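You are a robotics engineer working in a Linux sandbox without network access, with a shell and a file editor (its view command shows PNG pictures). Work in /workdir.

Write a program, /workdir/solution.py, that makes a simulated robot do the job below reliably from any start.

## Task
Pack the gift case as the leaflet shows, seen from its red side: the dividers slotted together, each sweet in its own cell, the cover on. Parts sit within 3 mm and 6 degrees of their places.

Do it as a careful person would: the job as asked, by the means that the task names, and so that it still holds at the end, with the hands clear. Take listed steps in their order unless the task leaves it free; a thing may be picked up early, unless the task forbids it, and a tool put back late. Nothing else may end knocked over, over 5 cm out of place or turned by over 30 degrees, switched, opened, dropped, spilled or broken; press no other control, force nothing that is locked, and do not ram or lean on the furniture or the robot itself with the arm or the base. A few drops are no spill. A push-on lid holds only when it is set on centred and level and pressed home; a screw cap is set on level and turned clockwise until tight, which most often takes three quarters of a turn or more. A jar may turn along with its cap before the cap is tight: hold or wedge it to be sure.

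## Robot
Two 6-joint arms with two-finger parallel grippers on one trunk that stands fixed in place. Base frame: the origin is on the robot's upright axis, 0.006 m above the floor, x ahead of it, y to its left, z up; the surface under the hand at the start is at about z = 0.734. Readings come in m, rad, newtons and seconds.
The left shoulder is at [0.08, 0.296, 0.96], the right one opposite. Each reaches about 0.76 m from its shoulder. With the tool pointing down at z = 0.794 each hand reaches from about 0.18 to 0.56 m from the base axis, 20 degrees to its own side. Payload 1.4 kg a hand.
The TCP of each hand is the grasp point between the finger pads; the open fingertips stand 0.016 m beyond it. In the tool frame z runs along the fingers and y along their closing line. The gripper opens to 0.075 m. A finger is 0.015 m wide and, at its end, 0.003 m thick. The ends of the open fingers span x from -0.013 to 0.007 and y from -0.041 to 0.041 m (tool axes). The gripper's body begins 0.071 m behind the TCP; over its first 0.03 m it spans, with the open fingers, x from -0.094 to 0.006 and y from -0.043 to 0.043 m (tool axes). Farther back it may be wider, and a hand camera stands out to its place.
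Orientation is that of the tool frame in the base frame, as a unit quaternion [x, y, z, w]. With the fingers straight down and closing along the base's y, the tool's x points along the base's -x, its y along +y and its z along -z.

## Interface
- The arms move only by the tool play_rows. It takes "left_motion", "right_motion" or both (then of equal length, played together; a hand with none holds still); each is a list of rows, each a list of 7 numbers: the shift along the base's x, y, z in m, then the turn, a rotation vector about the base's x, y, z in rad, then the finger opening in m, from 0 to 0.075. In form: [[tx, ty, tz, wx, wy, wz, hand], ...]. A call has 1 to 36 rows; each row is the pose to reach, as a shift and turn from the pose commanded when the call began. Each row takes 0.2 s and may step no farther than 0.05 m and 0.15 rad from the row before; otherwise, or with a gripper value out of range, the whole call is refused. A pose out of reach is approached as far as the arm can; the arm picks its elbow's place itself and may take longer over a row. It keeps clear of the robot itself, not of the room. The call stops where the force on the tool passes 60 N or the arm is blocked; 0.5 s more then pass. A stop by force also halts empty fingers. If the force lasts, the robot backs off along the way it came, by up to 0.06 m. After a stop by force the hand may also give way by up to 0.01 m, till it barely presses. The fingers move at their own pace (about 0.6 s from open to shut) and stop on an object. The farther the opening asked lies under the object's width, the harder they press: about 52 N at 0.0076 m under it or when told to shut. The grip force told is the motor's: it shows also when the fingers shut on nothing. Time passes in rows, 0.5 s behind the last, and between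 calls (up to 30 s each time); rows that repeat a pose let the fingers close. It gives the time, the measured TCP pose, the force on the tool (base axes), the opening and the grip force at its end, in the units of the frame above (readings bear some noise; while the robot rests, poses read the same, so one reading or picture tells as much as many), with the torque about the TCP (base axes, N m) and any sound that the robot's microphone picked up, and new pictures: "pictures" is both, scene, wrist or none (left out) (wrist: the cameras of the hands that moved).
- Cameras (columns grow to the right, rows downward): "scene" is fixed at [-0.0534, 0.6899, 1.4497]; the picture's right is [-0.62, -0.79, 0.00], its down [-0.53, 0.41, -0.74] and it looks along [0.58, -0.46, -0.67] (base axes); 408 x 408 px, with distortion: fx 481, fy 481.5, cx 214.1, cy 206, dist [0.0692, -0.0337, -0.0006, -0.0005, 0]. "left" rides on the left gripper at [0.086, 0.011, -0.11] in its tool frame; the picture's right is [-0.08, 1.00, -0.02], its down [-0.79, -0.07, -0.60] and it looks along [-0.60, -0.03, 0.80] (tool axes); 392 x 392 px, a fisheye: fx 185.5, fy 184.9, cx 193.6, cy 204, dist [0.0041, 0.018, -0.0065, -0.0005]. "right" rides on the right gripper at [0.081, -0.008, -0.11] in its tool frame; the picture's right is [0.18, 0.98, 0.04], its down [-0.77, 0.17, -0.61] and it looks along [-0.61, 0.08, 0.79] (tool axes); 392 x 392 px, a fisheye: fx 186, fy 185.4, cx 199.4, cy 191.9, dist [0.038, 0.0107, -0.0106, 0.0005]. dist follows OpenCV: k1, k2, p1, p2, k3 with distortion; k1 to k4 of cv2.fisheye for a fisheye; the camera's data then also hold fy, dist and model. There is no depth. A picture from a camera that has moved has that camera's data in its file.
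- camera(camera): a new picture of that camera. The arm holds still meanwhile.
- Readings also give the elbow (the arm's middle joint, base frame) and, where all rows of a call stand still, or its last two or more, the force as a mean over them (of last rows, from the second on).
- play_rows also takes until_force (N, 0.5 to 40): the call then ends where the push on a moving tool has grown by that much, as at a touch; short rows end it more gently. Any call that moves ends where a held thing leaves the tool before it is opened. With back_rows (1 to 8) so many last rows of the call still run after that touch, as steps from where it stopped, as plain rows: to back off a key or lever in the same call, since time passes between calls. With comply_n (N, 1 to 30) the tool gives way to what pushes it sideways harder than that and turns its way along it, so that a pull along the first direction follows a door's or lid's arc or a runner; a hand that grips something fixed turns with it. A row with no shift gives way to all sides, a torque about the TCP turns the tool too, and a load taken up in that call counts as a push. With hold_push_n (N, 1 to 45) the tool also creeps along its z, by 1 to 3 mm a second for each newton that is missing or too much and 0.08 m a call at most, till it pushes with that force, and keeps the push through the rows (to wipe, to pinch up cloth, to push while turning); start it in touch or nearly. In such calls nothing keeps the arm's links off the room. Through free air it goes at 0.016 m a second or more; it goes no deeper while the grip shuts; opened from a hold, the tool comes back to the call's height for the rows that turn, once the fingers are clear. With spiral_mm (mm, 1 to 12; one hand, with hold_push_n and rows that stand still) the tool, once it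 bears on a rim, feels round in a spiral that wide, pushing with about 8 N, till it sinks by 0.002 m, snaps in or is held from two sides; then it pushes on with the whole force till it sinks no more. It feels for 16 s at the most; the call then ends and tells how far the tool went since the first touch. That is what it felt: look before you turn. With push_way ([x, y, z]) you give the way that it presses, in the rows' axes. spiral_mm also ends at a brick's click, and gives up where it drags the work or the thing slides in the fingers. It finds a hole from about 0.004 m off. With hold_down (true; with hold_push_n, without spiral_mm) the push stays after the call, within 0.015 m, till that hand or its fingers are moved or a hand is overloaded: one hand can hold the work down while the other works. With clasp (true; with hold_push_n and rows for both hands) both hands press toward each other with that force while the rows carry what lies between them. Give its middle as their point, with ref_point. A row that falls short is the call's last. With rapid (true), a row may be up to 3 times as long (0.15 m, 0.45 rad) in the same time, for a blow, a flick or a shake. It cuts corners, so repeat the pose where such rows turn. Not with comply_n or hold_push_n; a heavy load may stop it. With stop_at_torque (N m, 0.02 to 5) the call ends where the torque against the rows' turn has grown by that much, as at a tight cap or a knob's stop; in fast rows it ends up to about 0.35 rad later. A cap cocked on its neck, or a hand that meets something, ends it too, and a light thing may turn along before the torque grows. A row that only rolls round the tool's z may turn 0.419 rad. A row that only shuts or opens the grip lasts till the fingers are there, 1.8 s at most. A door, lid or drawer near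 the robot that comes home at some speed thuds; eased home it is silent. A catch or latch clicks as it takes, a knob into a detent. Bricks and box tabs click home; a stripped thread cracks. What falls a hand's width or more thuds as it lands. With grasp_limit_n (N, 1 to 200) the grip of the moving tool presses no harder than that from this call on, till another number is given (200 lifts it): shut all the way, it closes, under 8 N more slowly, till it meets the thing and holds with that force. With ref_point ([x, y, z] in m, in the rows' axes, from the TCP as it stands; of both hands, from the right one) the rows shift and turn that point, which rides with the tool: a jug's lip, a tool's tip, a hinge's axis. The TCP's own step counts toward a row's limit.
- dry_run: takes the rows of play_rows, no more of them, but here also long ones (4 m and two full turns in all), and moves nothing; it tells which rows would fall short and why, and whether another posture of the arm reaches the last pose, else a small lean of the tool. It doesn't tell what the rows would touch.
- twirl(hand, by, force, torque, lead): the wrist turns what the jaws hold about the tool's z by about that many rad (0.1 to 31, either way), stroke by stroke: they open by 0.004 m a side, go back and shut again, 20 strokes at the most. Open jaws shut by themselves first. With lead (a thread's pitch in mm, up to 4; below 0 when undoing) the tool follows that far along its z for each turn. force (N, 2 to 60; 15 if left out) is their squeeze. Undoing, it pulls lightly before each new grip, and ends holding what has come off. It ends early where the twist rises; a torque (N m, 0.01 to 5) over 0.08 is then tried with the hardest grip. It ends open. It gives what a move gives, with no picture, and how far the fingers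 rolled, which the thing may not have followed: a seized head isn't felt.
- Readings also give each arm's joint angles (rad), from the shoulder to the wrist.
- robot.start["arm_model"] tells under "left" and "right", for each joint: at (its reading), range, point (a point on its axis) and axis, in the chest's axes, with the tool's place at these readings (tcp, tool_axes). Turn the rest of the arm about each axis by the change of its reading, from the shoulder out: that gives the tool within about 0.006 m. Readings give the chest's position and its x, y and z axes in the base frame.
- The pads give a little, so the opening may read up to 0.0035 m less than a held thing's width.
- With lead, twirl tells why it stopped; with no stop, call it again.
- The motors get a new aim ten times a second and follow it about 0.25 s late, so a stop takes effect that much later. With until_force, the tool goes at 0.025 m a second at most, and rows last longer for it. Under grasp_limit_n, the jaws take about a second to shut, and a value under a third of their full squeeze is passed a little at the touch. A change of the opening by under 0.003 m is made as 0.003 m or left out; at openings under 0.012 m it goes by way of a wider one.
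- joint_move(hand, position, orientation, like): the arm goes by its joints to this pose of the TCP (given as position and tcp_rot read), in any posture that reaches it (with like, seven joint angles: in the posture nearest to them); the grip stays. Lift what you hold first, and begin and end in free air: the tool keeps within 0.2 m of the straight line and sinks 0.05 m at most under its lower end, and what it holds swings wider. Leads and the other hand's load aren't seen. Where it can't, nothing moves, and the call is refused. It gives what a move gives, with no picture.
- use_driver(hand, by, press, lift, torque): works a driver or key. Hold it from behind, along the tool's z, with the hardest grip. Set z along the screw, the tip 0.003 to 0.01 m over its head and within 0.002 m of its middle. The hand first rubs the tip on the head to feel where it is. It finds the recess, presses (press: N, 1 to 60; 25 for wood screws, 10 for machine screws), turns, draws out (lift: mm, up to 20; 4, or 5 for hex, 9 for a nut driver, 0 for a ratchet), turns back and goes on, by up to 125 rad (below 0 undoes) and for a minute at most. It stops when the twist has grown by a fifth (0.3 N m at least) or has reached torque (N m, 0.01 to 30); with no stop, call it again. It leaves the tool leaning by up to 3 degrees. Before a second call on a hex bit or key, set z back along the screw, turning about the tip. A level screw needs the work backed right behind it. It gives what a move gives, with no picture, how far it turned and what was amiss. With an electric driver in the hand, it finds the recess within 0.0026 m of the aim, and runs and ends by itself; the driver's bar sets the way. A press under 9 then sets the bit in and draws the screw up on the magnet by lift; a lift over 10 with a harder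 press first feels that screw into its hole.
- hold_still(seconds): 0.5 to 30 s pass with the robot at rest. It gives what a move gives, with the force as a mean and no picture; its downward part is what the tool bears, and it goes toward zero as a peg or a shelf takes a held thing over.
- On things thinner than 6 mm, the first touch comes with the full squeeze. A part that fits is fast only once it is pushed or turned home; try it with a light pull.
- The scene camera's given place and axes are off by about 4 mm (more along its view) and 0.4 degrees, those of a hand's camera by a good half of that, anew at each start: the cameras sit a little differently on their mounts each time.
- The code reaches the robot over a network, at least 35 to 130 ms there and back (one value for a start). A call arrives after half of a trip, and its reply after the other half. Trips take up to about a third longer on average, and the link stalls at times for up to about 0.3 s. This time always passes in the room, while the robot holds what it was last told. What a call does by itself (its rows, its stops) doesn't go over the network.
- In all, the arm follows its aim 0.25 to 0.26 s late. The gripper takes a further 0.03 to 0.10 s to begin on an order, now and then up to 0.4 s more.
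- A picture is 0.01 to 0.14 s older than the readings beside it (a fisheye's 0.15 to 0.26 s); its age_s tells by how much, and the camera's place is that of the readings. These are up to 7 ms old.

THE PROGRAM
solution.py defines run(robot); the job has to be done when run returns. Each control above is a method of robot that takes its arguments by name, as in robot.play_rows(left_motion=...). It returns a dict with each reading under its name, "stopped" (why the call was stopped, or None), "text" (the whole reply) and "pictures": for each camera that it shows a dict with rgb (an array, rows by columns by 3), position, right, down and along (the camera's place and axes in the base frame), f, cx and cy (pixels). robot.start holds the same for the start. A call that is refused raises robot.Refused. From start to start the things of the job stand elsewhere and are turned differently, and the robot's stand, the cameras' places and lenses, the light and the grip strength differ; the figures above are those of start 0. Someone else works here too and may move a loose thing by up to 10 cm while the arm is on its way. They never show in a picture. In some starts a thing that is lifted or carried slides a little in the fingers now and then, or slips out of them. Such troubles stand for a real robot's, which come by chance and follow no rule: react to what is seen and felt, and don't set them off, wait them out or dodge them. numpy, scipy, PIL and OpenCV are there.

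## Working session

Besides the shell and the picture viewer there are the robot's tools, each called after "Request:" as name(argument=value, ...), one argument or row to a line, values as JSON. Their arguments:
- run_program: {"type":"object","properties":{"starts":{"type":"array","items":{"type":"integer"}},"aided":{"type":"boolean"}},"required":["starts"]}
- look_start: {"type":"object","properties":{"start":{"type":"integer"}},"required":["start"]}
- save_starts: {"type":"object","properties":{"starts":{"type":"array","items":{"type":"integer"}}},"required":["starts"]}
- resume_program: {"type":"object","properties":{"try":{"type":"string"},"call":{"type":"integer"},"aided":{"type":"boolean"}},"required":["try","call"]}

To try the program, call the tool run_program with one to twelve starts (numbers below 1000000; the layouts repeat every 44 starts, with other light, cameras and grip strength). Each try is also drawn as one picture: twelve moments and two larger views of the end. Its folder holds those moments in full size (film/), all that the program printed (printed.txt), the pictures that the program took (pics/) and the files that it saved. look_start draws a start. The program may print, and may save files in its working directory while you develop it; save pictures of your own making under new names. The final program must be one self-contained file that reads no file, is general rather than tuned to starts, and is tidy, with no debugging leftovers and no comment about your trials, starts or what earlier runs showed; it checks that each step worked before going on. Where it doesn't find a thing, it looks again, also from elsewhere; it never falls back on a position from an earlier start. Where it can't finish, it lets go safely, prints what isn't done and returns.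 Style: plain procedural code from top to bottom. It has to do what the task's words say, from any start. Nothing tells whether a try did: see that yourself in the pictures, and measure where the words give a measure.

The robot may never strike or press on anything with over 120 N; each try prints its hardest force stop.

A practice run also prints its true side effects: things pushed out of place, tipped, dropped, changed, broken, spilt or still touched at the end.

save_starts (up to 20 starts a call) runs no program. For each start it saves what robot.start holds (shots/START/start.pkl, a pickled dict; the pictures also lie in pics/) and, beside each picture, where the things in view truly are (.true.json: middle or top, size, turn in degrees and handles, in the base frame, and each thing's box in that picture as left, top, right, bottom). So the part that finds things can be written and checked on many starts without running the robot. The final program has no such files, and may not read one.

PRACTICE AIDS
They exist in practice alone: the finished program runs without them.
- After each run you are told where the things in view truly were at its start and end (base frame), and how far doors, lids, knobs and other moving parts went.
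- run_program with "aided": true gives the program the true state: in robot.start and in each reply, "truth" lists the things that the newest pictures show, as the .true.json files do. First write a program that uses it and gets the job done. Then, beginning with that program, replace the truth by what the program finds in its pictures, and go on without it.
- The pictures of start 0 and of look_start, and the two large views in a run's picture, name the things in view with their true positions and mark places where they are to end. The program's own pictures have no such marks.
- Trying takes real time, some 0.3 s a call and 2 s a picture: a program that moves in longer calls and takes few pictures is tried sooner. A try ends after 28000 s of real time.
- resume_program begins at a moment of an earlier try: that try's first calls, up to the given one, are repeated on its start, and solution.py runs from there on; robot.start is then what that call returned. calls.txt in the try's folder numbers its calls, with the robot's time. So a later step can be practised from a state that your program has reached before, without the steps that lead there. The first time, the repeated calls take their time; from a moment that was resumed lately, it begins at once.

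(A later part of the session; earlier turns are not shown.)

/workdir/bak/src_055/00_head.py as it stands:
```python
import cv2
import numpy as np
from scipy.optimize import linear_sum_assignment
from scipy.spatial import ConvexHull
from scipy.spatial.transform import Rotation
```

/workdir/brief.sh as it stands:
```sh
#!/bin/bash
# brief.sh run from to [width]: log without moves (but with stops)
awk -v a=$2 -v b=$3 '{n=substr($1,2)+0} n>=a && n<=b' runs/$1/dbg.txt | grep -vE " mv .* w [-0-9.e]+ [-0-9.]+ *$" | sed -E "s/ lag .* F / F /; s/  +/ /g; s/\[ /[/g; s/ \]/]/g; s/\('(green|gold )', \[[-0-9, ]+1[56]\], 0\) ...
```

```bash
cd /workdir && cat src/70_dividers.py; ./brief.sh 055_start33 793 850 150 | grep -v " off " | head -40
```

```text
# ---------------------------------------------------------------- dividers

def plan_divider(job, source, seat, end=0):
    """Chooses hand and grip so that both places are within reach with as little lean of the divider as can be.

    The grip is near the given end (1 or -1), or near either: the middle folds, and can catch on a finger.
    """
    pitch, offset, side, lean = np.meshgrid(np.arange(-20, 36, 5) * DEG, np.array([-54, 54]) * mm(job),
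                                            [0, np.pi], np.arange(-24, 25) * DEG, indexing="ij")
    hold = shift(offset, 0, DIVIDER_HEIGHT * mm(job) - 9 * MM) @ pointing(0, pitch) @ shift(z=-FINGERTIP)
    plans = []
    for hand in HANDS:
        costs = []
        for place, weight in ((source, 1.5), (seat, 1.0)):
            tools = place @ spin("z", side) @ spin("x", lean) @ hold
            room = np.min([joints_at(job, hand, shift(z=z) @ tools)[1] for z in (-0.005, 0.04)], 0)
            cost = weight * np.abs(lean) / DEG + 150 * np.maximum(0.02 - room, 0) + 1000 * (room < 0.005)
            cost += 5 * np.linalg.norm(tools[..., :3, 3] - job[hand]["links"]["root"], axis=-1) * (place is seat)
            cost += 1000 * (offset * np.cos(side) * end < 0)
            costs.append(cost.reshape(*cost.shape[:2], -1))
        total = costs[0].min(2) + costs[1].min(2) + np.abs(pitch[..., 0, 0] - 5 * DEG) / (20 * DEG)
        best = np.unravel_index(total.argmin(), total.shape)
        ways = [(side[best].flat[cost[best].argmin()], lean[best].flat[cost[best].argmin()]) for cost in costs]
        plans.append((total[best], hand, hold[best][0, 0], ways))
    cost, hand, hold, ways = min(plans, key=lambda plan: plan[0])
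    DEBUG(job, "plan", hand, cost, SIX(hold), np.degrees(ways).ravel())
    if cost >= 1000:
        raise Trouble("a divider or its place is out of reach")
    return hand, hold, ways


def divider_leeway(along, across, up, roll, tilt, yaw):
    return np.diag(1 / np.r_[np.array([along, across, up]) * MM, np.array([roll, tilt, yaw]) * DEG] ** 2)


def in_jaws(held):
    """The nearest pose of a divider that lies flat between the fingers."""
    across = np.array([0, np.sign(held[1, 1]), 0])
    along = unit(held[:3, 0] * [1, 0, 1])
    return pose(np.c_[along, across, np.cross(along, across)], held[:3, 3] * [1, 0, 1])


def holds_sweets(job):
    return any(in_case(job, sweet["point"]) for sweet in job["sweets"])


def reach_for(job, hand, thing, source, lean, hold, opening):
    """Brings the open fingers down round the divider that stands at source in the rack or case, if that is still there."""
    def grasp(height):
        return shift(z=height) @ on(job, thing, source) @ spin("x", lean) @ hold

    scene = rack_model(job) if thing == "rack" else case_model(job)
    travel(job, hand, grasp(0.06), opening=opening)
    for height, step in ((0.02, 0.012), (0, 0.005)):
        if not locate(job, look(job, hand), thing, scene):
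            return False
        glide(job, hand, [grasp(height)], step)
    steer(job, hand, grasp(0), (1.5 * MM, 1 * MM, 0.8 * DEG))
    return True


def take_divider(job, hand, thing, source, lean, hold):
    """Grips the divider that stands at source in the rack or case and lifts it; gives its pose in tool axes, or None."""
    opening = 0.013 if holds_sweets(job) else 0.02
    if not reach_for(job, hand, thing, source, lean, hold, opening):
        return None
    if not seize(job, hand, 200, 1 * MM, 4.5 * MM):
        slacken(job, hand)
        let_go(job, hand, opening)
        return None
    locate(job, look(job, hand), thing, rack_model(job) if thing == "rack" else case_model(job))
    held = in_jaws(inverse(tool_pose(job, hand)) @ on(job, thing, source))
    for height, step in ((0.012, 0.002), (0.06, 0.012)):
        glide(job, hand, [shift(z=height) @ on(job, thing, source) @ spin("x", lean) @ hold], step)
    return held


def watch_divider(job, hand, material, model, held):
    """Looks at the divider in the hand and at the case under it; gives its pose in tool axes, or None if it is gone."""
    if not job[hand]["holding"]:
        return None
    view = look(job, hand)
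    fit = fit_held(job, view, model, in_jaws(held), divider_leeway(2, 0.4, 0.6, 0.4, 0.4, 0.4))
    held = fit["pose"] if fit["share"] > 0.3 else held
    job[hand]["load"] = [carry(held, corners * mm(job)) for corners, _ in divider_solids(material)]
    locate(job, past_load(job, view), "case", case_model(job))
    return held


def fitting(job, hand, material, held, seat, lean):
    """What the steps of an insertion have in common. Its x axis points to the end of the divider that goes in first."""
    pivot = shift(z=DIVIDER_HEIGHT / 2 * mm(job) * (material == GOLD))
    fits = [{"hand": hand, "half": DIVIDER_LENGTH[material] / 2 * mm(job), "lean": pivot @ spin("x", way * lean) @ inverse(pivot),
             "seat": on(job, "case", seat) @ spin("z", angle), "held": held @ spin("z", angle), "trim": 0.0, "play": 1.8}
            for way, angle in ((1, 0), (-1, np.pi))]
    rooms = [joints_at(job, hand, tool_for(fit, np.array([0, 0, 0, 15, 27]) * MM))[1] for fit in fits]
    gripped_behind = [inverse(fit["held"])[0, 3] < 0 for fit in fits]
    return fits[np.argmax(np.minimum(rooms, 0.008) + 0.001 * np.array(gripped_behind))]


def tool_for(fit, offsets):
    """The tool pose for five offsets of a divider from its seat: along it, sideways at both ends, upward at both ends."""
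    along, y1, y2, z1, z2 = np.moveaxis(offsets, -1, 0)
    tilts = spin("z", (y1 - y2) / 2 / fit["half"]) @ spin("y", (z2 - z1) / 2 / fit["half"]) @ fit["lean"]
    return fit["seat"] @ shift(along, (y1 + y2) / 2, (z1 + z2) / 2) @ tilts @ inverse(fit["held"])


def offsets_of(job, fit, joints=None):
    T = inverse(fit["seat"]) @ tool_pose(job, fit["hand"], joints) @ fit["held"]
    ends = T[..., :3, 3:] + T[..., :3, :1] * [fit["half"], -fit["half"]]
    return np.concatenate([T[..., :1, 3], ends[..., 1, :], ends[..., 2, :]], -1)


def work_in(job, fit, offsets, forces=(0, 0, 0, 0, 0), sway=(0, 0, 0, 0, 0)):
    """Aims at five offsets (mm), adds forces (N) along them and sways to and fro (mm); gives the offsets reached.

    Where friction leaves the part out of line, a sideways force is built up until it is in line again.
    """
    hand = fit["hand"]
    slopes = (offsets_of(job, fit, job[hand]["joints"] + 1e-5 * np.eye(6)) - offsets_of(job, fit)) / 1e-5
    swing = np.outer(np.interp(np.arange(25 if np.any(sway) else 1), [0, 6, 18, 24], [0, 1, -1, 0]), sway)
    for run_up in (7, 3, 3, 3, 3, 3):
        pushes = forces + swing / 3 + fit["trim"] * np.array([0, 1, 1, 0, 0])
        path = joints_at(job, hand, tool_for(fit, (offsets + swing) * MM))[0] + pushes @ slopes.T / JOINT_STIFFNESS
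        play(job, hand, np.r_[np.linspace(aimed_joints(job, hand), path[0], run_up)[1:-1], path])
        now, swing = offsets_of(job, fit) / MM, swing[:1]
        DEBUG(job, "now" if abs(now[1:3].mean()) < 1.8 else "  off", np.array(offsets), np.array(sway), fit["trim"], now)
        if abs(now[1:3].mean()) < fit["play"]:
            break
        fit["trim"] = np.clip(fit["trim"] - 0.06 * now[1:3].mean(), -2.5, 2.5)
    return now


def enter_grooves(job, fit, deeper=0):
    """Slides the leading end along the wall into its groove, then the other end over the rim into its own."""
    rim = (CASE_TOP - CASE_FLOOR) * mm(job) / MM
    low = rim - np.clip(0.7 / (abs(fit["lean"][2, 1]) + 0.01), 3, 9) - deeper
    work_in(job, fit, [-5, 0, 0, rim + 3, rim + 15])
    steer(job, fit["hand"], tool_for(fit, np.array([-5, 0, 0, low, rim + 6]) * MM), (1.5 * MM, 1 * MM, 0.6 * DEG), 4)
    DEBUG(job, "now", offsets_of(job, fit) / MM)
    for wide in (1.8, 2.4, 3):
        rode_over = work_in(job, fit, [0, 0, 0, low, rim + 5], [1.4, 0, 0, 0, 0], [0, wide, wide / 3, 0, 0])[0] > 7.5
        if rode_over:
            return deeper < 5 and enter_grooves(job, fit, deeper + 2.5)
        if work_in(job, fit, [0.5, 0, 0, low, rim - 3], [0.8, 0, 0, 0, -1], [0, 0, wide, 0, 0])[3:].max() < rim - 2.5:
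            return True
    return False


def enter_notches(job, fit):
    """Slides the tilted divider lengthwise until it straddles the two below it, then sideways into their notches.

    It stops as soon as it sinks, and pushes less toward the middle of the case, where those two would bow.
    """
    top, outward = DIVIDER_HEIGHT * mm(job) / MM, -np.sign((inverse(fit["seat"]) @ thing_pose(job, "case"))[1, 3])
    work_in(job, fit, [-3, 0, 0, top + 4, top + 14])
    steer(job, fit["hand"], tool_for(fit, np.array([-3, 0, 0, top - 3, top + 7]) * MM), (1.5 * MM, 1.5 * MM, 0.6 * DEG), 3)
    DEBUG(job, "now", offsets_of(job, fit) / MM)
    for push in (1, 1.6, 2.2, 2.8):
        if work_in(job, fit, [0, 0, 0, top - 8, top], [push, 0, 0, -1.2, -0.6])[3:].mean() < top - 4.5:
            break
    else:
        return False
    fit.update(trim=0.0, play=np.inf)
    for aside in outward * np.array([0, 1.5, -1, 3, -2, 4.5, -3]):
        now = work_in(job, fit, [0, aside, aside, top / 2 - 5, top / 2 - 1], [0.8, aside / 3, aside / 3, -1, -1])
        if now[3:].mean() < top / 2 - 4.5:
            return True
    return False


def push_home(job, fit):
    """Pushes a divider down as far as its lean allows, and tells whether it then stands in line with its seat."""
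    goal = max((CASE_TOP - CASE_FLOOR) * mm(job) / MM - 1 / (abs(fit["lean"][2, 1]) + 0.01), 0)
    now = offsets_of(job, fit) / MM
    for wide in (0, 0, 1, 1, 2, 3):
        level = max(now[3:].mean() - 7, goal)
        now = work_in(job, fit, [0, 0, 0, level, level], [0, 0, 0, -1, -1], [wide / 2, wide, wide, 0, 0])
        if now[3:].max() < goal + 2 and abs(now[1:3]).max() < 3.5:
            return True
    return False


def out_of_line(job, view, seat, along):
    """How far (mm) a green divider stands beside its seat, so far along it; 0 if it doesn't show there."""
    offsets = np.arange(-28, 28.1, 0.5)
    slab = box(along + np.array([-3, 0, 3]), (-1.5, 0, 1.5), np.linspace(0, DIVIDER_HEIGHT, 8))
    points = carry(on(job, "case", seat), (slab + offsets[:, None, None] * [0, 1, 0]) * mm(job))
    green = likeness(sample(view["looks"], pixels(job, view, points)), "green").mean(1)
    return abs(np.average(offsets, weights=np.maximum(green - 0.85 * green.max(), 0))) if green.max() > 0.4 else 0


def tuck_end(job, seat, end):
    """Closes the fingers loosely round an end of a bowed divider and sways it along the wall, till it springs into its groove."""
    try:
        hand, hold, (_, (side, lean)) = plan_divider(job, on(job, "case", seat), on(job, "case", seat), end)
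    except Trouble:
        return
    make_way(job, hand)
    if reach_for(job, hand, "case", seat @ spin("z", side), lean, hold, 0.05):
        grip(job, hand, (4.5 + 10 * abs(lean)) * MM, 8, grasp_limit_n=200)
        fit = fitting(job, hand, GREEN, inverse(hold), seat @ spin("z", side), lean)
        work_in(job, dict(fit, play=np.inf), [0, 0, 0, 0, 0], sway=[0, 1.5, 1.5, 0, 0])
        let_go(job, hand, 0.02)


def straighten(job, hand, count):
    """Sees to it that so many green dividers stand straight, with both ends in their grooves, and tells whether they do."""
    tucked = []
    for distance in (0.19, 0.17, 0.21, 0.18, 0.2):
        middle = thing_pose(job, "case")[:3, 3]
        view = look_at(job, best_eye(job, hand, middle), middle, distance)
        locate(job, view, "case", case_model(job))
        off = np.array([[out_of_line(job, view, seat, along) for along in (0, 75, -75)] for _, seat in DIVIDER_SEATS[:count]])
        DEBUG(job, "ends", off.ravel(), REL(["green"]))
        if off.max() < 2.7 or len(tucked) == 4:
            return off.max() < 2.7
        worst = off.max(1).argmax()
        tucked.append(min((worst, 1), (worst, -1), key=lambda end: (tucked.count(end), -off[end])))
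        tuck_end(job, DIVIDER_SEATS[worst][1], tucked[-1][1])


def divider_in(job, view, slot):
    """The material of the divider in a slot of the rack, or None: its top shows, or it hides the slot's dark line."""
    def looks(y, z, x=range(-75, 76, 5)):
        points = carry(place, box(x, y, [z]) * mm(job))
        return np.median(sample(view["looks"], pixels(job, view, points)).reshape(len(x), len(y), 3), 0)

    place = on(job, "rack", slot_pose(slot))
    red, blue, bright = (looks(range(-3, 4), DIVIDER_HEIGHT) - looks([0], RACK_SEAT, (-96, -93, 93, 96))).T
    slanting = abs(unit(carry(inverse(place), eye_pose(job, view)[:3, 3])[1:])[0]) > 0.45
    hidden = slanting and looks((-5, 5), RACK_SEAT)[:, 2].min() - looks((-1, 0, 1), RACK_SEAT)[:, 2].min() < 0.35
    return GREEN if red.min() < -0.33 else GOLD if hidden or np.minimum(-blue, bright - blue).max() > 0.15 else None


def spot_rack(job, hand, swing):
    """Finds the rack afresh and reads which divider stands in each slot. Tells whether it was about where it should be."""
    expected, slots = thing_pose(job, "rack")[:3, 3], range(len(RACK_SLOTS))
    view = look_at(job, hand, expected, 0.22, swing, 24)
    job["racked"] = dict.fromkeys(slots, OTHER)
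    if not find(job, [view], "rack", rack_model(job), centre=expected, reach=0.13):
        find(job, look_round(job), "rack", rack_model(job))
        return False
    job["racked"] = {slot: divider_in(job, view, slot) for slot in slots if divider_in(job, view, slot)}
    DEBUG(job, "slots", job["racked"])
    return np.linalg.norm(thing_pose(job, "rack")[:3, 3] - expected) < 0.04


def inspect_divider(job, hand, material, seat, distance):
    """Looks along a seat, then across it; gives the pose in the case (mm) of the divider at or near it, or None."""
    round_it = [(corners, OTHER if own == OTHER else ANYTHING) for corners, own in placed(case_and_contents(job), inverse(seat))]
    model = make_model(divider_solids(material) + round_it, 2, ANYTHING)
    way = carry(inverse(on(job, "case", seat)), job[hand]["links"]["root"])
    standing, stiffness = seat, divider_leeway(1, 4, 6, 4, 3, 2)
    for angle, slant in ((0, 20), (np.pi / 2, 44)):
        swing = np.clip(wrap(angle - np.arctan2(way[1], way[0]), np.pi), -1, 1)
        view = look_at(job, hand, on(job, "case", seat)[:3, 3], distance, swing, slant)
        locate(job, view, "case", case_model(job))
        fit = fit_held(job, view, model, inverse(tool_pose(job, hand)) @ on(job, "case", standing), stiffness)
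        standing, stiffness = within(job, "case", tool_pose(job, hand) @ fit["pose"]), stiffness + fit["information"] / 8
        DEBUG(job, "inspect", fit["share"], to_six(inverse(seat) @ standing) * [1, 1, 1, 57, 57, 57], REL(["divider"]))
    return standing if fit["share"] > 0.45 else None


def is_home(job, seat, standing):
    """Whether a divider is down in its seat. Between sweets it shows less clearly."""
    ends = box((-80, 80), [0], [DIVIDER_HEIGHT / 2])
    return abs(carry(inverse(seat) @ standing, ends) - ends).max() < (8 if holds_sweets(job) else 3)


def insert_divider(job, hand, material, held, seat, lean):
    """Carries a divider to the case and works it in. One that had to be held leaning drops home when it is let go."""
    model = make_model(divider_solids(material), 2, ANYTHING)
    travel(job, hand, on(job, "case", seat) @ shift(z=0.06) @ spin("x", lean) @ inverse(held))
    for attempt in range(7):
        glide(job, hand, [on(job, "case", seat) @ shift(z=0.036) @ spin("x", lean) @ inverse(held)], 0.003)
        held = watch_divider(job, hand, material, model, held)
        if held is None:
            break
        DEBUG(job, "try")
        fit = fitting(job, hand, material, held, seat, lean)
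        entered = enter_grooves(job, fit) if material == GREEN else enter_notches(job, fit)
        DEBUG(job, "result", entered, REL(["divider"]))
        if entered and push_home(job, fit):
            break
    slacken(job, hand)
    let_go(job, hand, 0.013)


def pack_divider(job, number):
    """Slots a divider in. Once it has left the rack, it is looked for in the case first, and set right if need be."""
    material, seat = DIVIDER_SEATS[number]
    taken, straight = number in job["packed"], True
    job["packed"].discard(number)
    needed = sum(DIVIDER_SEATS[k][0] == material for k in range(len(DIVIDER_SEATS)) if k not in job["packed"])
    hand = plan_divider(job, on(job, "rack", slot_pose(1)), on(job, "case", seat))[0]
    for attempt in range(8):
        thing, source = "case", inspect_divider(job, hand, material, seat, 0.17 + 0.02 * (attempt % 3)) if taken else None
        if source is None:
            spotted = spot_rack(job, hand, (0, 0.6, -0.6)[attempt % 3])
            slots = [slot for slot in job["racked"] if spotted and job["racked"][slot] == material]
            if len(slots) < (needed if taken else 1):
                continue
            job["visited"].append(min(slots, key=job["visited"].count))
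            thing, source = "rack", slot_pose(job["visited"][-1])
        elif is_home(job, seat, source) and (straight or material == GOLD):
            if not straight:
                print("An end of a green divider stays beside its groove.")
            job["packed"].add(number)
            return
        hand, hold, ((side, lean), (seat_side, seat_lean)) = plan_divider(job, on(job, thing, source), on(job, "case", seat))
        make_way(job, hand)
        held = take_divider(job, hand, thing, source @ spin("z", side), lean, hold)
        if held is not None:
            taken = True
            insert_divider(job, hand, material, held, seat @ spin("z", seat_side), seat_lean)
            straight = holds_sweets(job) or straighten(job, hand, min(number + 1, 2))
    raise Trouble("a divider could not be found, taken or slotted in")


[795] cover 0.9864 0.7096 -0.1844
[795] fit item 0.67 387 [0.4 1.6 -2.0 -0.3 0.1 -0.6]
[797] fit item 0.68 402 [0.4 -0.6 0.6 0.2 -0.0 -0.0]
[797] result [164.67 -284.9 -19.7 -0.3] []
[797] plan right 4.577 [-6.21 -1.0 48.5 -11.1 127.6 5.4]
[800] fit item 0.47 280 [0.7 -0.5 0.5 0.0 -0.1 0.0]
[802] fit item 0.33 281 [-0.7 1.3 1.1 0.0 -0.1 0.0]
[810] fit held 0.42 232 [-1.9 -0.3 0.7 -0.5 0.1 -0.4]
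[810] fit case 0.36 478 [-0.1 0.7 0.4 0.3 0.0 -0.0]
[810] try
[812] fit held 0.44 216 [-0.9 0.4 0.8 0.3 -0.1 0.6]
[812] fit case 0.32 450 [1.0 -0.6 -0.3 0.0 -0.1 -0.0]
[812] try
[818] now [2.74 1.1 1.6 12.8 10.0]
[819] now [0 0 0 0 0] [0 0 0 0 0] 0 [0.41 2.1 1.0 6.3 5.9]
[820] now [0 0 0 0 0] [3 0 0 0 0] 0 [2.05 1.6 1.5 6.1 3.8]
[822] now [0 0 0 0 0] [0 3 3 0 0] -0.1238 [3.6 1.14 2.1 6.4 3.8]
[823] now [0 0 0 0 0] [0 3 -3 0 0] -0.1238 [4.25 -1.3 2.2 6.0 3.4]
[824] now [0 0 0 0 0] [4 4 4 0 0] -0.1238 [2.41 0.5 0.6 6.9 4.0]
[825] now [0 0 0 0 0] [4 -4 -4 0 0] -0.1238 [3.38 1.4 1.6 6.6 3.6]
[826] now [0 0 0 0 0] [0 5 -5 0 0] -0.1238 [4.35 -1.8 1.8 6.4 3.9]
[828] fit held 0.17 199 [-0.7 -1.5 -0.8 -1.6 0.6 -0.6]
[828] fit case 0.33 451 [-0.5 -2.8 -0.1 -0.0 0.2 0.1]
[828] try
[832] now [3.07 1.2 1.3 8.1 5.8]
[833] now [0 0 0 0 0] [0 0 0 0 0] 0 [3.39 1.4 1.4 6.8 4.6]
[834] now [0 0 0 0 0] [3 0 0 0 0] 0 [3.98 0.8 1.7 7. 4.3]
[837] now [0 0 0 0 0] [0 3 3 0 0] -0.2414 [4.1 1.21 2.1 6.7 3.7]
[838] now [0 0 0 0 0] [0 3 -3 0 0] -0.2414 [4.79 -2.0 1.9 7.6 4.4]
[839] now [0 0 0 0 0] [4 4 4 0 0] -0.2414 [3.06 -0.6 0.9 6.6 4.3]
[840] now [0 0 0 0 0] [4 -4 -4 0 0] -0.2414 [3.58 0.3 1.3 7.5 4.4]
[841] now [0 0 0 0 0] [0 5 -5 0 0] -0.2414 [3.39 -1.2 1.2 6.4 3.6]
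[843] fit held 0.14 207 [0.0 -1.6 -0.8 -1.8 0.0 -0.1]
[843] fit case 0.35 475 [1.6 -0.5 0.7 0.2 -0.1 -0.2]
[843] try
[847] now [1.4 0.69 1.5 7.4 6.6]
[848] now [0 0 0 0 0] [0 0 0 0 0] 0 [2.55 0.3 0.9 6.0 4.0]
[849] now [0 0 0 0 0] [3 0 0 0 0] 0 [3.04 -0.1 1.0 6.2 3.7]
[850] now [0 0 0 0 0] [0 3 3 0 0] 0 [3.26 0.0 1.1 6.3 3.4]
```

```bash
cd /workdir && wc -l src/*.py && cat src/00_head.py src/40_estimate.py
```

```text
    7 src/00_head.py
  173 src/10_geometry.py
  143 src/20_models.py
  184 src/30_edges.py
  141 src/40_estimate.py
  214 src/50_motion.py
  126 src/60_search.py
  159 src/65_survey.py
  320 src/70_dividers.py
  236 src/80_sweets.py
  133 src/85_cover.py
   43 src/90_run.py
 1879 total
import cv2
import numpy as np
from scipy.linalg import block_diag
from scipy.optimize import linear_sum_assignment
from scipy.spatial import ConvexHull
from scipy.spatial.transform import Rotation

# ---------------------------------------------------------------- one Kalman filter for the arms' errors and the things' places

# Each arm has 18 entries: a shift and turn of its tool, its joints' offsets, and their passing play and flex.
# Each thing has 4: x, y, height over the table and heading. "item" is the sweet or cover that is being worked on.
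HANDS = ("left", "right")
SLOT = {"left": 0, "right": 18, "size": 36, "table": 37, "case": 38, "rack": 42, "item": 46}
BACKLASH = np.array([0.125, 0, 0, 0, 0.1, 0]) * DEG
SLACK = np.array([0.08, 0.08, 0.12, 0.2, 0.12, 0.12]) * DEG
TABLE_HEIGHT = 0.734


def arm_doubt(links):
    """How the errors of an arm may be spread; over the table, the shift makes up for most of what the offsets do."""
    joints = joints_for(links, shift(0.42, -0.15 * links["side"], TABLE_HEIGHT + 0.06) @ pointing(0))[0]
    mix = np.eye(18)
    mix[:3, 6:12] = (tool_at(links, joints) - tool_at(links, joints + 1e-4 * np.eye(6)))[:, :3, 3].T / 1e-4
    mix *= np.r_[np.array([3, 3, 4]) * MM, np.array([0.35, 0.7, 0.5, 0.4, 0.6, 0.45, 2.3, 1.6, 2.6]) * DEG, SLACK]
    return mix @ mix.T


def begin(robot):
    """The record of all that is known about the robot and the job."""
    start, job = robot.start, {"robot": robot}
    for hand in HANDS:
        links, tool = arm_links(start, hand), read_pose(start, hand)
        job[hand] = {"links": links, "aim": tool, "synced": True, "joints": joints_for(links, tool)[0],
                     "opening": 0.075, "width": start[hand + "_grip_width"], "holding": False, "load": [],
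                     "mount": inverse(tool) @ camera_pose(start["pictures"][hand])}
    job["state"] = np.r_[np.zeros(36), 1, TABLE_HEIGHT, np.zeros(12)]
    job["doubt"] = block_diag(*(arm_doubt(job[hand]["links"]) for hand in HANDS), 0.05 ** 2, 0.01 ** 2, np.zeros((12, 12)))
    return job


def read_pose(reply, hand):
    return pose(Rotation.from_quat(reply[hand + "_tcp_rot"]).as_matrix(), reply[hand + "_position"])


def note_readings(job, reply):
    """Takes in new readings; the farther an arm has moved, the less is known of its play and flex."""
    for hand in HANDS:
        arm, k = job[hand], SLOT[hand] + 12 + np.arange(6)
        joints = joints_for(arm["links"], read_pose(reply, hand))[0]
        moved = joints - arm["joints"]
        arm.update(joints=joints, width=reply[hand + "_grip_width"], squeeze=reply[hand + "_gripper_force"])
        kept = np.exp(-np.linalg.norm(moved) / 0.8 - np.abs(moved) / (0.3 * DEG) * (BACKLASH > 0))
        play = np.clip(job["state"][k] - moved, np.minimum(-BACKLASH, kept * job["state"][k]), np.maximum(BACKLASH, kept * job["state"][k]))
        job["state"][k] = np.where(BACKLASH > 0, play, kept * job["state"][k])
        job["doubt"][k] *= kept[:, None]
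        job["doubt"][:, k] *= kept
        job["doubt"][k, k] += (1 - kept ** 2) * SLACK ** 2


def suppose(job, thing, place, spread):
    """Forgets where a thing was, and starts anew from a rough place."""
    k = SLOT[thing] + np.arange(4)
    job["state"][k] = place
    job["doubt"][k] = job["doubt"][:, k] = 0
    job["doubt"][k, k] = np.square(spread)


def place_of(job, thing):
    return job["state"][SLOT[thing]:SLOT[thing] + 4].copy()


def mm(job):
    """The length in m of one mm of the shapes."""
    return job["state"][SLOT["size"]] * MM


def thing_pose(job, thing, state=None):
    state = job["state"] if state is None else state
    x, y, z, yaw = state.T[SLOT[thing]:SLOT[thing] + 4]
    return shift(x, y, z + state.T[SLOT["table"]]) @ spin("z", yaw)


def on(job, thing, T):
    """A pose given in a thing's own axes and mm, in the base frame."""
    return thing_pose(job, thing) @ pose(T[..., :3, :3], T[..., :3, 3] * mm(job))


def within(job, thing, T):
    """A pose given in the base frame, in a thing's own axes and mm."""
    T = inverse(thing_pose(job, thing)) @ T
    return pose(T[:3, :3], T[:3, 3] / mm(job))


def joint_errors(job, hand, joints, state=None):
    """How far the joints truly stand from these readings; the tool's shift and turn fade as the arm stretches."""
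    links, own = job[hand]["links"], (job["state"] if state is None else state)[..., SLOT[hand]:SLOT[hand] + 18]
    tool, nudge = tool_at(links, joints), from_six(1e-3 * own)
    nudged = pose(nudge[..., :3, :3] @ tool[..., :3, :3], (tool + nudge)[..., :3, 3])
    moved = (joints_for(links, nudged)[0] - joints) / 1e-3
    return moved / np.maximum(abs(moved).max(-1, keepdims=True) / 0.15, 1) + own[..., 6:12] + own[..., 12:]


def tool_pose(job, hand, joints=None, state=None):
    """Where the tool truly is at these joint readings."""
    joints = job[hand]["joints"] if joints is None else joints
    return tool_at(job[hand]["links"], joints + joint_errors(job, hand, joints, state))


def joints_at(job, hand, T):
    """The joint readings at which the tool truly has this pose, and the room left there."""
    links = job[hand]["links"]
    true, room = joints_for(links, T)
    q = true
    for _ in range(6):
        q = true - joint_errors(job, hand, np.clip(q, links["low"], links["high"]))
    return q, np.minimum(room, 0.2 * np.minimum(q - links["low"], links["high"] - q).min(-1))


def eye_pose(job, view, state=None):
    return tool_pose(job, view["hand"], view["joints"], state) @ job[view["hand"]]["mount"]


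def pixels(job, view, points):
    return project(view, carry(inverse(eye_pose(job, view)), points))


def locate(job, view, thing, model, least=0.35, again=True):
    """Fits a thing's model to the newest view and, if it is found there, corrects the estimates: in two steps if by much."""
    states = job["state"] + 1e-5 * np.eye(len(job["state"]) + 1, len(job["state"]), -1)
    seen = inverse(eye_pose(job, view, states)) @ thing_pose(job, thing, states)
    seen[:, :3, 3] /= states[:, [SLOT["size"]]]
    H = to_six(inverse(seen[0]) @ seen[1:]).T / 1e-5
    doubt = H @ job["doubt"] @ H.T + depth_doubt(model, seen[0])
    stiffness, loose = (np.linalg.inv(doubt + np.linalg.inv(leeway(a * MM, b * DEG))) for a, b in ((0.25, 0.25), (1.2, 0.35)))
    fit = fit_pose(view, model, seen[0], loose)
    DEBUG(job, view, fit, seen[0], thing)
    found = bool(fit["share"] >= least and (model["around"] != CLUTTER or shows_colour(view, model, fit["pose"])))
    if found:
        gain, left = job["doubt"] @ H.T @ stiffness, np.linalg.inv(stiffness + fit["information"])
        learnt, miss = np.linalg.inv(stiffness) - left, to_six(inverse(seen[0]) @ fit["pose"])
        job["state"] += gain @ left @ (loose + fit["information"]) @ miss
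        if again and np.linalg.norm(miss[3:]) > 1.5 * DEG:
            locate(job, view, thing, model, least, False)
        else:
            job["doubt"] -= gain @ (learnt + learnt.T) / 2 @ gain.T
    return found
```

```bash
cd /workdir && cat src/50_motion.py
```

```text
# ---------------------------------------------------------------- moving and looking

# How far a joint's aim may lead it without moving it (rad), and the torque that it gives for more lead (N m / rad).
FRICTION = np.array([0.003, 0.008, 0.008, 0.008, 0.004, 0.004])
JOINT_STIFFNESS = np.array([80, 80, 80, 10, 10, 10])
FINGER_STEP = 3 * MM


class Trouble(Exception):
    """A step could not be done."""


def rows_of(arm, poses):
    aim = arm["aim"]
    turns = turn_vector(poses[:, :3, :3] @ aim[:3, :3].T)
    return np.c_[poses[:, :3, 3] - aim[:3, 3], turns, np.full(len(poses), arm["opening"])].tolist()


def mean_squeeze(job, hand):
    """The grip's force, as a mean of readings."""
    readings = []
    for _ in range(5):
        note_readings(job, job["robot"].hold_still(seconds=0.5))
        readings.append(job[hand]["squeeze"])
    DEBUG(job, "squeeze", job[hand]["width"] / mm(job), readings)
    return np.mean(readings)


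def play(job, hand, path, opening=None, **options):
    """Moves a hand through these joint readings, one row each. Tells whether it got to the end."""
    arm, links = job[hand], job[hand]["links"]
    run_up = np.linspace(aimed_joints(job, hand), path[0], int(abs(path[0] - aimed_joints(job, hand)).max() / 0.02) + 2)[1:-1]
    poses = tool_at(links, np.clip(np.r_[run_up, path, path[-1:]], links["low"] + 0.003, links["high"] - 0.003))
    arm["opening"] = arm["opening"] if opening is None else min(opening, 0.075)
    for part in np.array_split(poses, (len(poses) + 35) // 36):
        reply = job["robot"].play_rows(**{hand + "_motion": rows_of(arm, part)}, **options)
        note_readings(job, reply)
        DEBUG(job, hand, reply, part[-1])
        arm["aim"] = part[-1]
        arm["holding"] = arm["holding"] and (arm["squeeze"] > 0.35 or mean_squeeze(job, hand) > 0.17) and arm["width"] > 1 * MM
        if reply["stopped"] or "out of reach" in reply["text"]:
            for halted in HANDS if reply["stopped"] else [hand]:
                job[halted].update(aim=read_pose(reply, halted), synced=False)
            rest = path[abs(path - arm["joints"]).max(1).argmin() + 1:]
            false_alarm = arm["holding"] and "left the tool" in reply["text"]
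            return false_alarm and (len(rest) == 0 or play(job, hand, rest, **options))
    return True


def aimed_joints(job, hand):
    return joints_for(job[hand]["links"], job[hand]["aim"])[0]


def aimed_pose(job, hand):
    return tool_pose(job, hand, aimed_joints(job, hand))


def between(A, B, step):
    """Poses along the straight way from A to B, at most a step apart."""
    way, spun = B[:3, 3] - A[:3, 3], turn_vector(B[:3, :3] @ A[:3, :3].T)
    count = int(max(np.linalg.norm(way), 0.3 * np.linalg.norm(spun)) / step) + 1
    share = np.arange(1, count + 1)[:, None] / count
    return pose(turn(share * spun) @ A[:3, :3], A[:3, 3] + share * way)


def glide(job, hand, targets, step=0.012, **options):
    """Moves the tool along straight lines through the target poses."""
    corners = [aimed_pose(job, hand), *targets]
    poses = np.concatenate([between(A, B, step) for A, B in zip(corners, corners[1:])])
    return play(job, hand, joints_at(job, hand, poses)[0], **options)


def ease(job, hand, target):
    """Goes on slowly to a pose, leading the joints by as much as they trail now."""
    lead = aimed_joints(job, hand) - job[hand]["joints"]
    return play(job, hand, joints_at(job, hand, between(tool_pose(job, hand), target, 0.004))[0] + lead)


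def rise(job, hand, height, step=0.006):
    return glide(job, hand, [shift(z=height) @ tool_pose(job, hand)], step)


def grip(job, hand, opening, rows=4, **options):
    """Opens or shuts the fingers with the arm at rest."""
    play(job, hand, np.tile(aimed_joints(job, hand), (rows, 1)), opening, **options)


def seize(job, hand, force, thinnest, thickest):
    """Shuts the fingers, and tells whether they came to rest on something of the expected thickness."""
    grip(job, hand, 0, 8, grasp_limit_n=force)
    job[hand]["holding"] = thinnest < job[hand]["width"] < thickest
    return job[hand]["holding"]


def pinch(job, hand, width, wide):
    """Grips a frail thing with the last of the fingers' smallest step, where they are slowest, and tighter if need be.

    Only part of that step is asked for: it is made in full, and the motor doesn't press on to get there.
    """
    for opening in width - np.arange(7) * 0.4 * MM:
        grip(job, hand, opening + FINGER_STEP, 1)
        grip(job, hand, job[hand]["width"] - 0.7 * FINGER_STEP, 1)
        if mean_squeeze(job, hand) > 0.42:
            job[hand]["holding"] = True
            return True
        grip(job, hand, wide, 1)
    return False


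def slacken(job, hand):
    """Takes the strain out of the joints."""
    joints = job[hand]["joints"]
    play(job, hand, np.linspace(aimed_joints(job, hand), np.clip(aimed_joints(job, hand), joints - FRICTION, joints + FRICTION), 3))


def let_go(job, hand, opening):
    """Opens the fingers and draws them up."""
    job[hand].update(holding=False, load=[])
    grip(job, hand, opening)
    rise(job, hand, 0.05)


def travel(job, hand, target, **options):
    """Swings the arm by its joints, through free air, without sinking on the way."""
    arm = job[hand]
    if not arm["synced"]:
        here = tool_at(arm["links"], arm["joints"])
        try:
            note_readings(job, job["robot"].joint_move(
                hand=hand, position=here[:3, 3].tolist(), orientation=Rotation.from_matrix(here[:3, :3]).as_quat().tolist(),
                like=np.insert(arm["joints"], 2, 0).tolist()))
            arm["aim"], arm["synced"] = here, True
        except job["robot"].Refused:
            pass
    first, last = aimed_joints(job, hand), joints_at(job, hand, target)[0]
    sketch = tool_at(arm["links"], np.linspace(first, last, 11))
    count = int(15 * np.linalg.norm(to_six(inverse(sketch[:-1]) @ sketch[1:]) / np.repeat([0.042, 0.13], 3), axis=1).max()) + 2
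    share = np.arange(1, count + 1) / count
    share = share ** 2 * (3 - 2 * share)
    path = first + share[:, None] * (last - first)
    poses = tool_at(arm["links"], path)
    poses[:, 2, 3] = np.maximum(poses[:, 2, 3], np.interp(share, [0, 1], sketch[[0, -1], 2, 3]))
    raised, room = joints_for(arm["links"], poses)
    return play(job, hand, np.where(room[:, None] > 0, raised, path), **options)


def steer(job, hand, target, limits, tries=5):
    """Works the soft joints toward a pose until the tool is within so much of it, sideways, upward and in its turn."""
    for attempt in range(tries + 1):
        tool = tool_pose(job, hand)
        off = target[:3, 3] - tool[:3, 3]
        errors = np.hypot(*off[:2]), abs(off[2]), np.linalg.norm(to_six(inverse(tool) @ target)[3:])
        if np.all(np.less(errors, limits)):
            return True
        wanted = joints_at(job, hand, target)[0]
        lead = np.clip(aimed_joints(job, hand) - wanted + 0.8 * (wanted - job[hand]["joints"]), -0.035, 0.035)
        if attempt == tries or not play(job, hand, (wanted + lead)[None]):
            return False


def look(job, hand):
    """A new picture from a hand's camera."""
    arm = job[hand]
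    view = prepare(job["robot"].camera(camera=hand)["pictures"][hand], arm["mount"], arm["width"])
    view.update(hand=hand, joints=arm["joints"])
    DEBUG(job, view)
    return view


def park(job, hand):
    side = 1 if hand == "left" else -1
    spot = shift(0.25, 0.45 * side, 1.0) @ pointing(0.5 * side)
    if np.linalg.norm((tool_pose(job, hand) - spot)[:3, 3]) > 0.03:
        travel(job, hand, spot)


def make_way(job, hand):
    job["working"] = hand
    park(job, "left" if hand == "right" else "right")


def viewpoint(job, hand, point, distance, swing, least_slant):
    """The tool pose within reach from which the camera looks most steeply at a point, clear of the fingers."""
    way = point - job[hand]["links"]["root"]
    slant, turned = (a.ravel() for a in np.meshgrid(np.arange(least_slant, 57, 4) * DEG, swing * np.array([1, 0.5, 0])))
    yaw = np.arctan2(way[1], way[0]) + turned
    eye = point + distance * np.c_[-np.sin(slant) * np.cos(yaw), -np.sin(slant) * np.sin(yaw), np.cos(slant)]
    tools = shift(*eye.T) @ pointing(yaw, slant - 12 * DEG) @ shift(*-job[hand]["mount"][:3, 3])
    room = joints_at(job, hand, tools)[1]
    if room.max() < 0.004 and distance < 0.5:
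        return viewpoint(job, hand, point, distance + 0.04, swing, least_slant)
    return tools[np.argmin(slant - np.abs(turned) - 1000 * np.minimum(room, 0.004))]


def past_load(job, view):
    """The view without the pixels that the thing in the hand takes up."""
    arm, hidden = job[view["hand"]], np.zeros(view["free"].shape, np.uint8)
    for corners in arm["load"]:
        paint(hidden, view, carry(inverse(arm["mount"]), corners))
    return dict(view, free=view["free"] * (1 - cv2.dilate(hidden, np.ones((5, 5), np.uint8))))


def fit_held(job, view, model, held, stiffness):
    """Fits a thing that is in or near the fingers; its poses are in tool axes."""
    mount, size = job[view["hand"]]["mount"], mm(job) / MM
    expected = inverse(mount) @ held
    expected[:3, 3] /= size
    loose = np.linalg.inv(np.linalg.inv(stiffness) + depth_doubt(model, expected))
    fit = fit_pose(view, model, expected, loose)
    DEBUG(job, view, fit, expected, "held")
    seen = expected @ from_six(np.linalg.solve(stiffness, loose @ to_six(inverse(expected) @ fit["pose"])))
    return dict(fit, pose=mount @ pose(seen[:3, :3], seen[:3, 3] * size))
```

```bash
cd /workdir && cat src/85_cover.py src/90_run.py
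```

```text
# ---------------------------------------------------------------- the cover

def cover_hold(job, pitch):
    return shift(z=(COVER_TOP - 5) * mm(job)) @ pointing(0, pitch) @ shift(z=8 * MM - FINGERTIP)


def plan_cover(job, source, hands=HANDS):
    """The best way to carry the cover by its knob: its cost, the hand, the tool's pose on the cover, and its seat."""
    pitch, yaw, quarter = np.meshgrid(np.arange(10, 57, 2) * DEG, np.arange(0, 360, 5) * DEG, np.arange(4) * np.pi / 2, indexing="ij")
    hold, seat = spin("z", yaw) @ cover_hold(job, pitch), shift(z=COVER_SEAT) @ spin("z", quarter)
    plans = []
    for hand in hands:
        cost = ((pitch / DEG - 22) / 15) ** 2
        for tools in (source @ hold, on(job, "case", seat) @ hold):
            joints, room = joints_at(job, hand, tools)
            room = np.minimum(room, joints_at(job, hand, shift(z=0.05) @ tools)[1])
            twist = abs(joints[..., 4] - np.pi / 2) + 0.3 * abs(joints[..., 5])
            cost = cost + twist + 200 * np.maximum(0.03 - room, 0) + 1000 * (room < 0.004)
        best = np.unravel_index(cost.argmin(), cost.shape)
        plans.append((cost[best], hand, hold[best], seat[best]))
    return min(plans, key=lambda plan: plan[0])


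def spot_cover(job, hand, model):
    """Looks at the cover from two sides and makes it the item. Tells whether it was found about where it should be."""
    def view_from(swing, slant):
        view = look_at(job, hand, job["cover"] + [0, 0, floor + 0.03], 0.195, swing, slant)
        if inside:
            locate(job, view, "case", case_model(job), 0.25)
        return view

    inside = in_case(job, job["cover"])
    floor = COVER_SEAT * mm(job) * inside
    view = view_from(0.7, 16)
    score, x, y, _ = search(job, [view], "cover", job["cover"], 0.14, floor=floor)[0]
    DEBUG(job, "cover", score, x, y)
    if score < 0.4 and not inside:
        job["cover"][:2] = search(job, look_round(job), "cover")[0, 1:3]
        return False
    if score >= 0.4:
        moved, job["cover"][:2] = np.linalg.norm(job["cover"][:2] - [x, y]), (x, y)
        if moved > 0.03:
            return False
    _, x, y, yaw = search(job, [view], "band", job["cover"], 0.012, floor=floor)[0]
    place = [*job["cover"][:2], floor, place_of(job, "case")[3]] if inside else [x, y, floor, yaw]
    suppose(job, "item", place, [5 * MM, 5 * MM, 4 * MM * inside, 2 * DEG])
    return locate(job, view, "item", model) and locate(job, view_from(-0.7, 44 if inside else 16), "item", model)


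def take_cover(job, hand, model, hold):
    """Grips the cover by its knob and lifts it; gives its pose in tool axes, or None."""
    def grasp(height):
        return shift(z=height) @ thing_pose(job, "item") @ hold

    travel(job, hand, grasp(0.06), opening=0.045)
    for height in (0.025, 0.002):
        glide(job, hand, [grasp(height)], 0.005)
        if not locate(job, look(job, hand), "item", model, 0.3):
            rise(job, hand, 0.05)
            return None
    steer(job, hand, grasp(0), (1.2 * MM, 1.2 * MM, 0.8 * DEG))
    if not seize(job, hand, 30, 20 * mm(job), 30 * mm(job)):
        let_go(job, hand, 0.045)
        return None
    held = inverse(tool_pose(job, hand)) @ thing_pose(job, "item")
    glide(job, hand, [grasp(0.035)], 0.004)
    ease(job, hand, grasp(0.068 - place_of(job, "item")[2]))
    return held


def watch_cover(job, hand, model, held):
    """Looks at the cover in the hand and at the case through it; gives its pose in tool axes, or None if it is gone."""
    if not job[hand]["holding"]:
        return None
    view = look(job, hand)
    fit = fit_held(job, view, model, held, leeway(1.2 * MM, 1 * DEG, [0, 0, COVER_TOP * MM]))
    locate(job, view, "case", case_model(job), 0.25)
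    return fit["pose"] if fit["share"] > 0.4 else held


def seat_cover(job, hand, held, seat):
    """Lowers the cover onto the rim, rocks it until it slips over, and presses it home."""
    fit = {"hand": hand, "half": CASE_OUTER * mm(job), "lean": np.eye(4), "seat": on(job, "case", seat), "held": held, "trim": 0.0, "play": 1.8}
    rim = (CASE_TOP - COVER_SEAT) * mm(job) / MM
    steer(job, hand, tool_for(fit, np.array([0, 0, 0, rim + 5, rim + 5]) * MM), (0.8 * MM, 3 * MM, 0.5 * DEG))
    ease(job, hand, tool_for(fit, np.array([0, 0, 0, 2, 2]) * MM))
    DEBUG(job, "now", offsets_of(job, fit) / MM)
    for sway in ((0, 0, 0), (3, 0, 0), (0, 3, 3), (0, 3, -3), (4, 4, 4), (4, -4, -4), (0, 5, -5)):
        if work_in(job, fit, [0, 0, 0, 0, 0], [0, 0, 0, -1, -1], [*sway, 0, 0])[3:].mean() < 1.5:
            return work_in(job, fit, [0, 0, 0, 0, 0], [0, 0, 0, -5, -5])[3:].mean() < 1.5
    return False


def lay_cover(job, hand, model, held, seat):
    """Carries the cover to the case and seats it, unless it slips out on the way."""
    def over(height):
        return shift(z=height + sag) @ on(job, "case", seat) @ inverse(held)

    sag = (aimed_pose(job, hand) - tool_pose(job, hand))[2, 3]
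    for attempt in range(4):
        if not job[hand]["holding"]:
            return
        if attempt == 0:
            travel(job, hand, over(0.047))
        else:
            glide(job, hand, [over(0.015)])
        job["cover"][:2] = (tool_pose(job, hand) @ held)[:2, 3]
        held = watch_cover(job, hand, model, held)
        DEBUG(job, "try")
        if held is None or attempt and seat_cover(job, hand, held, seat):
            return


def put_cover(job):
    model = make_model(cover_solids(), 4, ANYTHING)
    for attempt in range(8):
        hand = plan_cover(job, shift(*job["cover"]))[1]
        if not spot_cover(job, hand, model):
            continue
        off = place_of(job, "item") - place_of(job, "case") - [0, 0, COVER_SEAT * mm(job), 0]
        DEBUG(job, "result", off * [1000, 1000, 1000, 57.3], REL(["cover"]))
        if abs(off[:3]).max() < 2.5 * MM and abs(wrap(off[3], np.pi / 2)) < 2 * DEG:
            return
        cost, _, hold, seat = plan_cover(job, thing_pose(job, "item"), [hand])
        DEBUG(job, "plan", hand, cost, SIX(hold))
        held = take_cover(job, hand, model, hold) if cost < 1000 else None
        if held is not None:
            lay_cover(job, hand, model, held, seat)
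            slacken(job, hand)
            let_go(job, hand, 0.045)
    raise Trouble("the cover could not be found, reached or seated")


# ---------------------------------------------------------------- the job

def pack_row(job, row):
    """Fills a row, beginning at the end away from the loose sweets."""
    tray = np.mean([sweet["point"] for sweet in job["sweets"]], 0)
    for column in sorted(range(3), key=lambda column: -np.linalg.norm(cell_point(job, (row, column)) - tray)):
        pack_sweet(job, (row, column), 1.2 * MM)


def check_packing(job):
    """Looks once more at all that later steps may have disturbed, and sets it right."""
    for number, (material, _) in enumerate(DIVIDER_SEATS):
        if material == GOLD:
            pack_divider(job, number)
    for cell in np.ndindex(3, 3):
        pack_sweet(job, cell, 1.7 * MM)


def set_down(job, hand):
    """Lowers whatever a hand still holds until it touches, and lets go."""
    if job[hand]["holding"]:
        drop = tool_pose(job, hand)[2, 3] - job["state"][SLOT["table"]] - 0.025
        glide(job, hand, [shift(z=-drop) @ tool_pose(job, hand)], 0.004, until_force=5)
        let_go(job, hand, job[hand]["width"] + 0.012)


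def run(robot):
    job = begin(robot)
    steps = [("finding the parts", survey, ())]
    steps += [(f"{'green' if seat[0] == GREEN else 'gold'} divider", pack_divider, (number,)) for number, seat in enumerate(DIVIDER_SEATS)]
    steps += [(f"{name} row of sweets", pack_row, (row,)) for row, name in ((2, "back"), (1, "middle"), (0, "front"))]
    steps += [("last check of the packing", check_packing, ()), ("cover", put_cover, ())]
    for done, (_, step, arguments) in enumerate(steps):
        DEBUG(job, "STEP", _)
        try:
            step(job, *arguments)
        except (Trouble, robot.Refused) as trouble:
            print(f"Stopped: {trouble}. Not done: {', '.join(name for name, _, _ in steps[done:])}.")
            break
    for hand in HANDS:
        set_down(job, hand)
        park(job, hand)
    DEBUG(job, "END", REL([""]))
```

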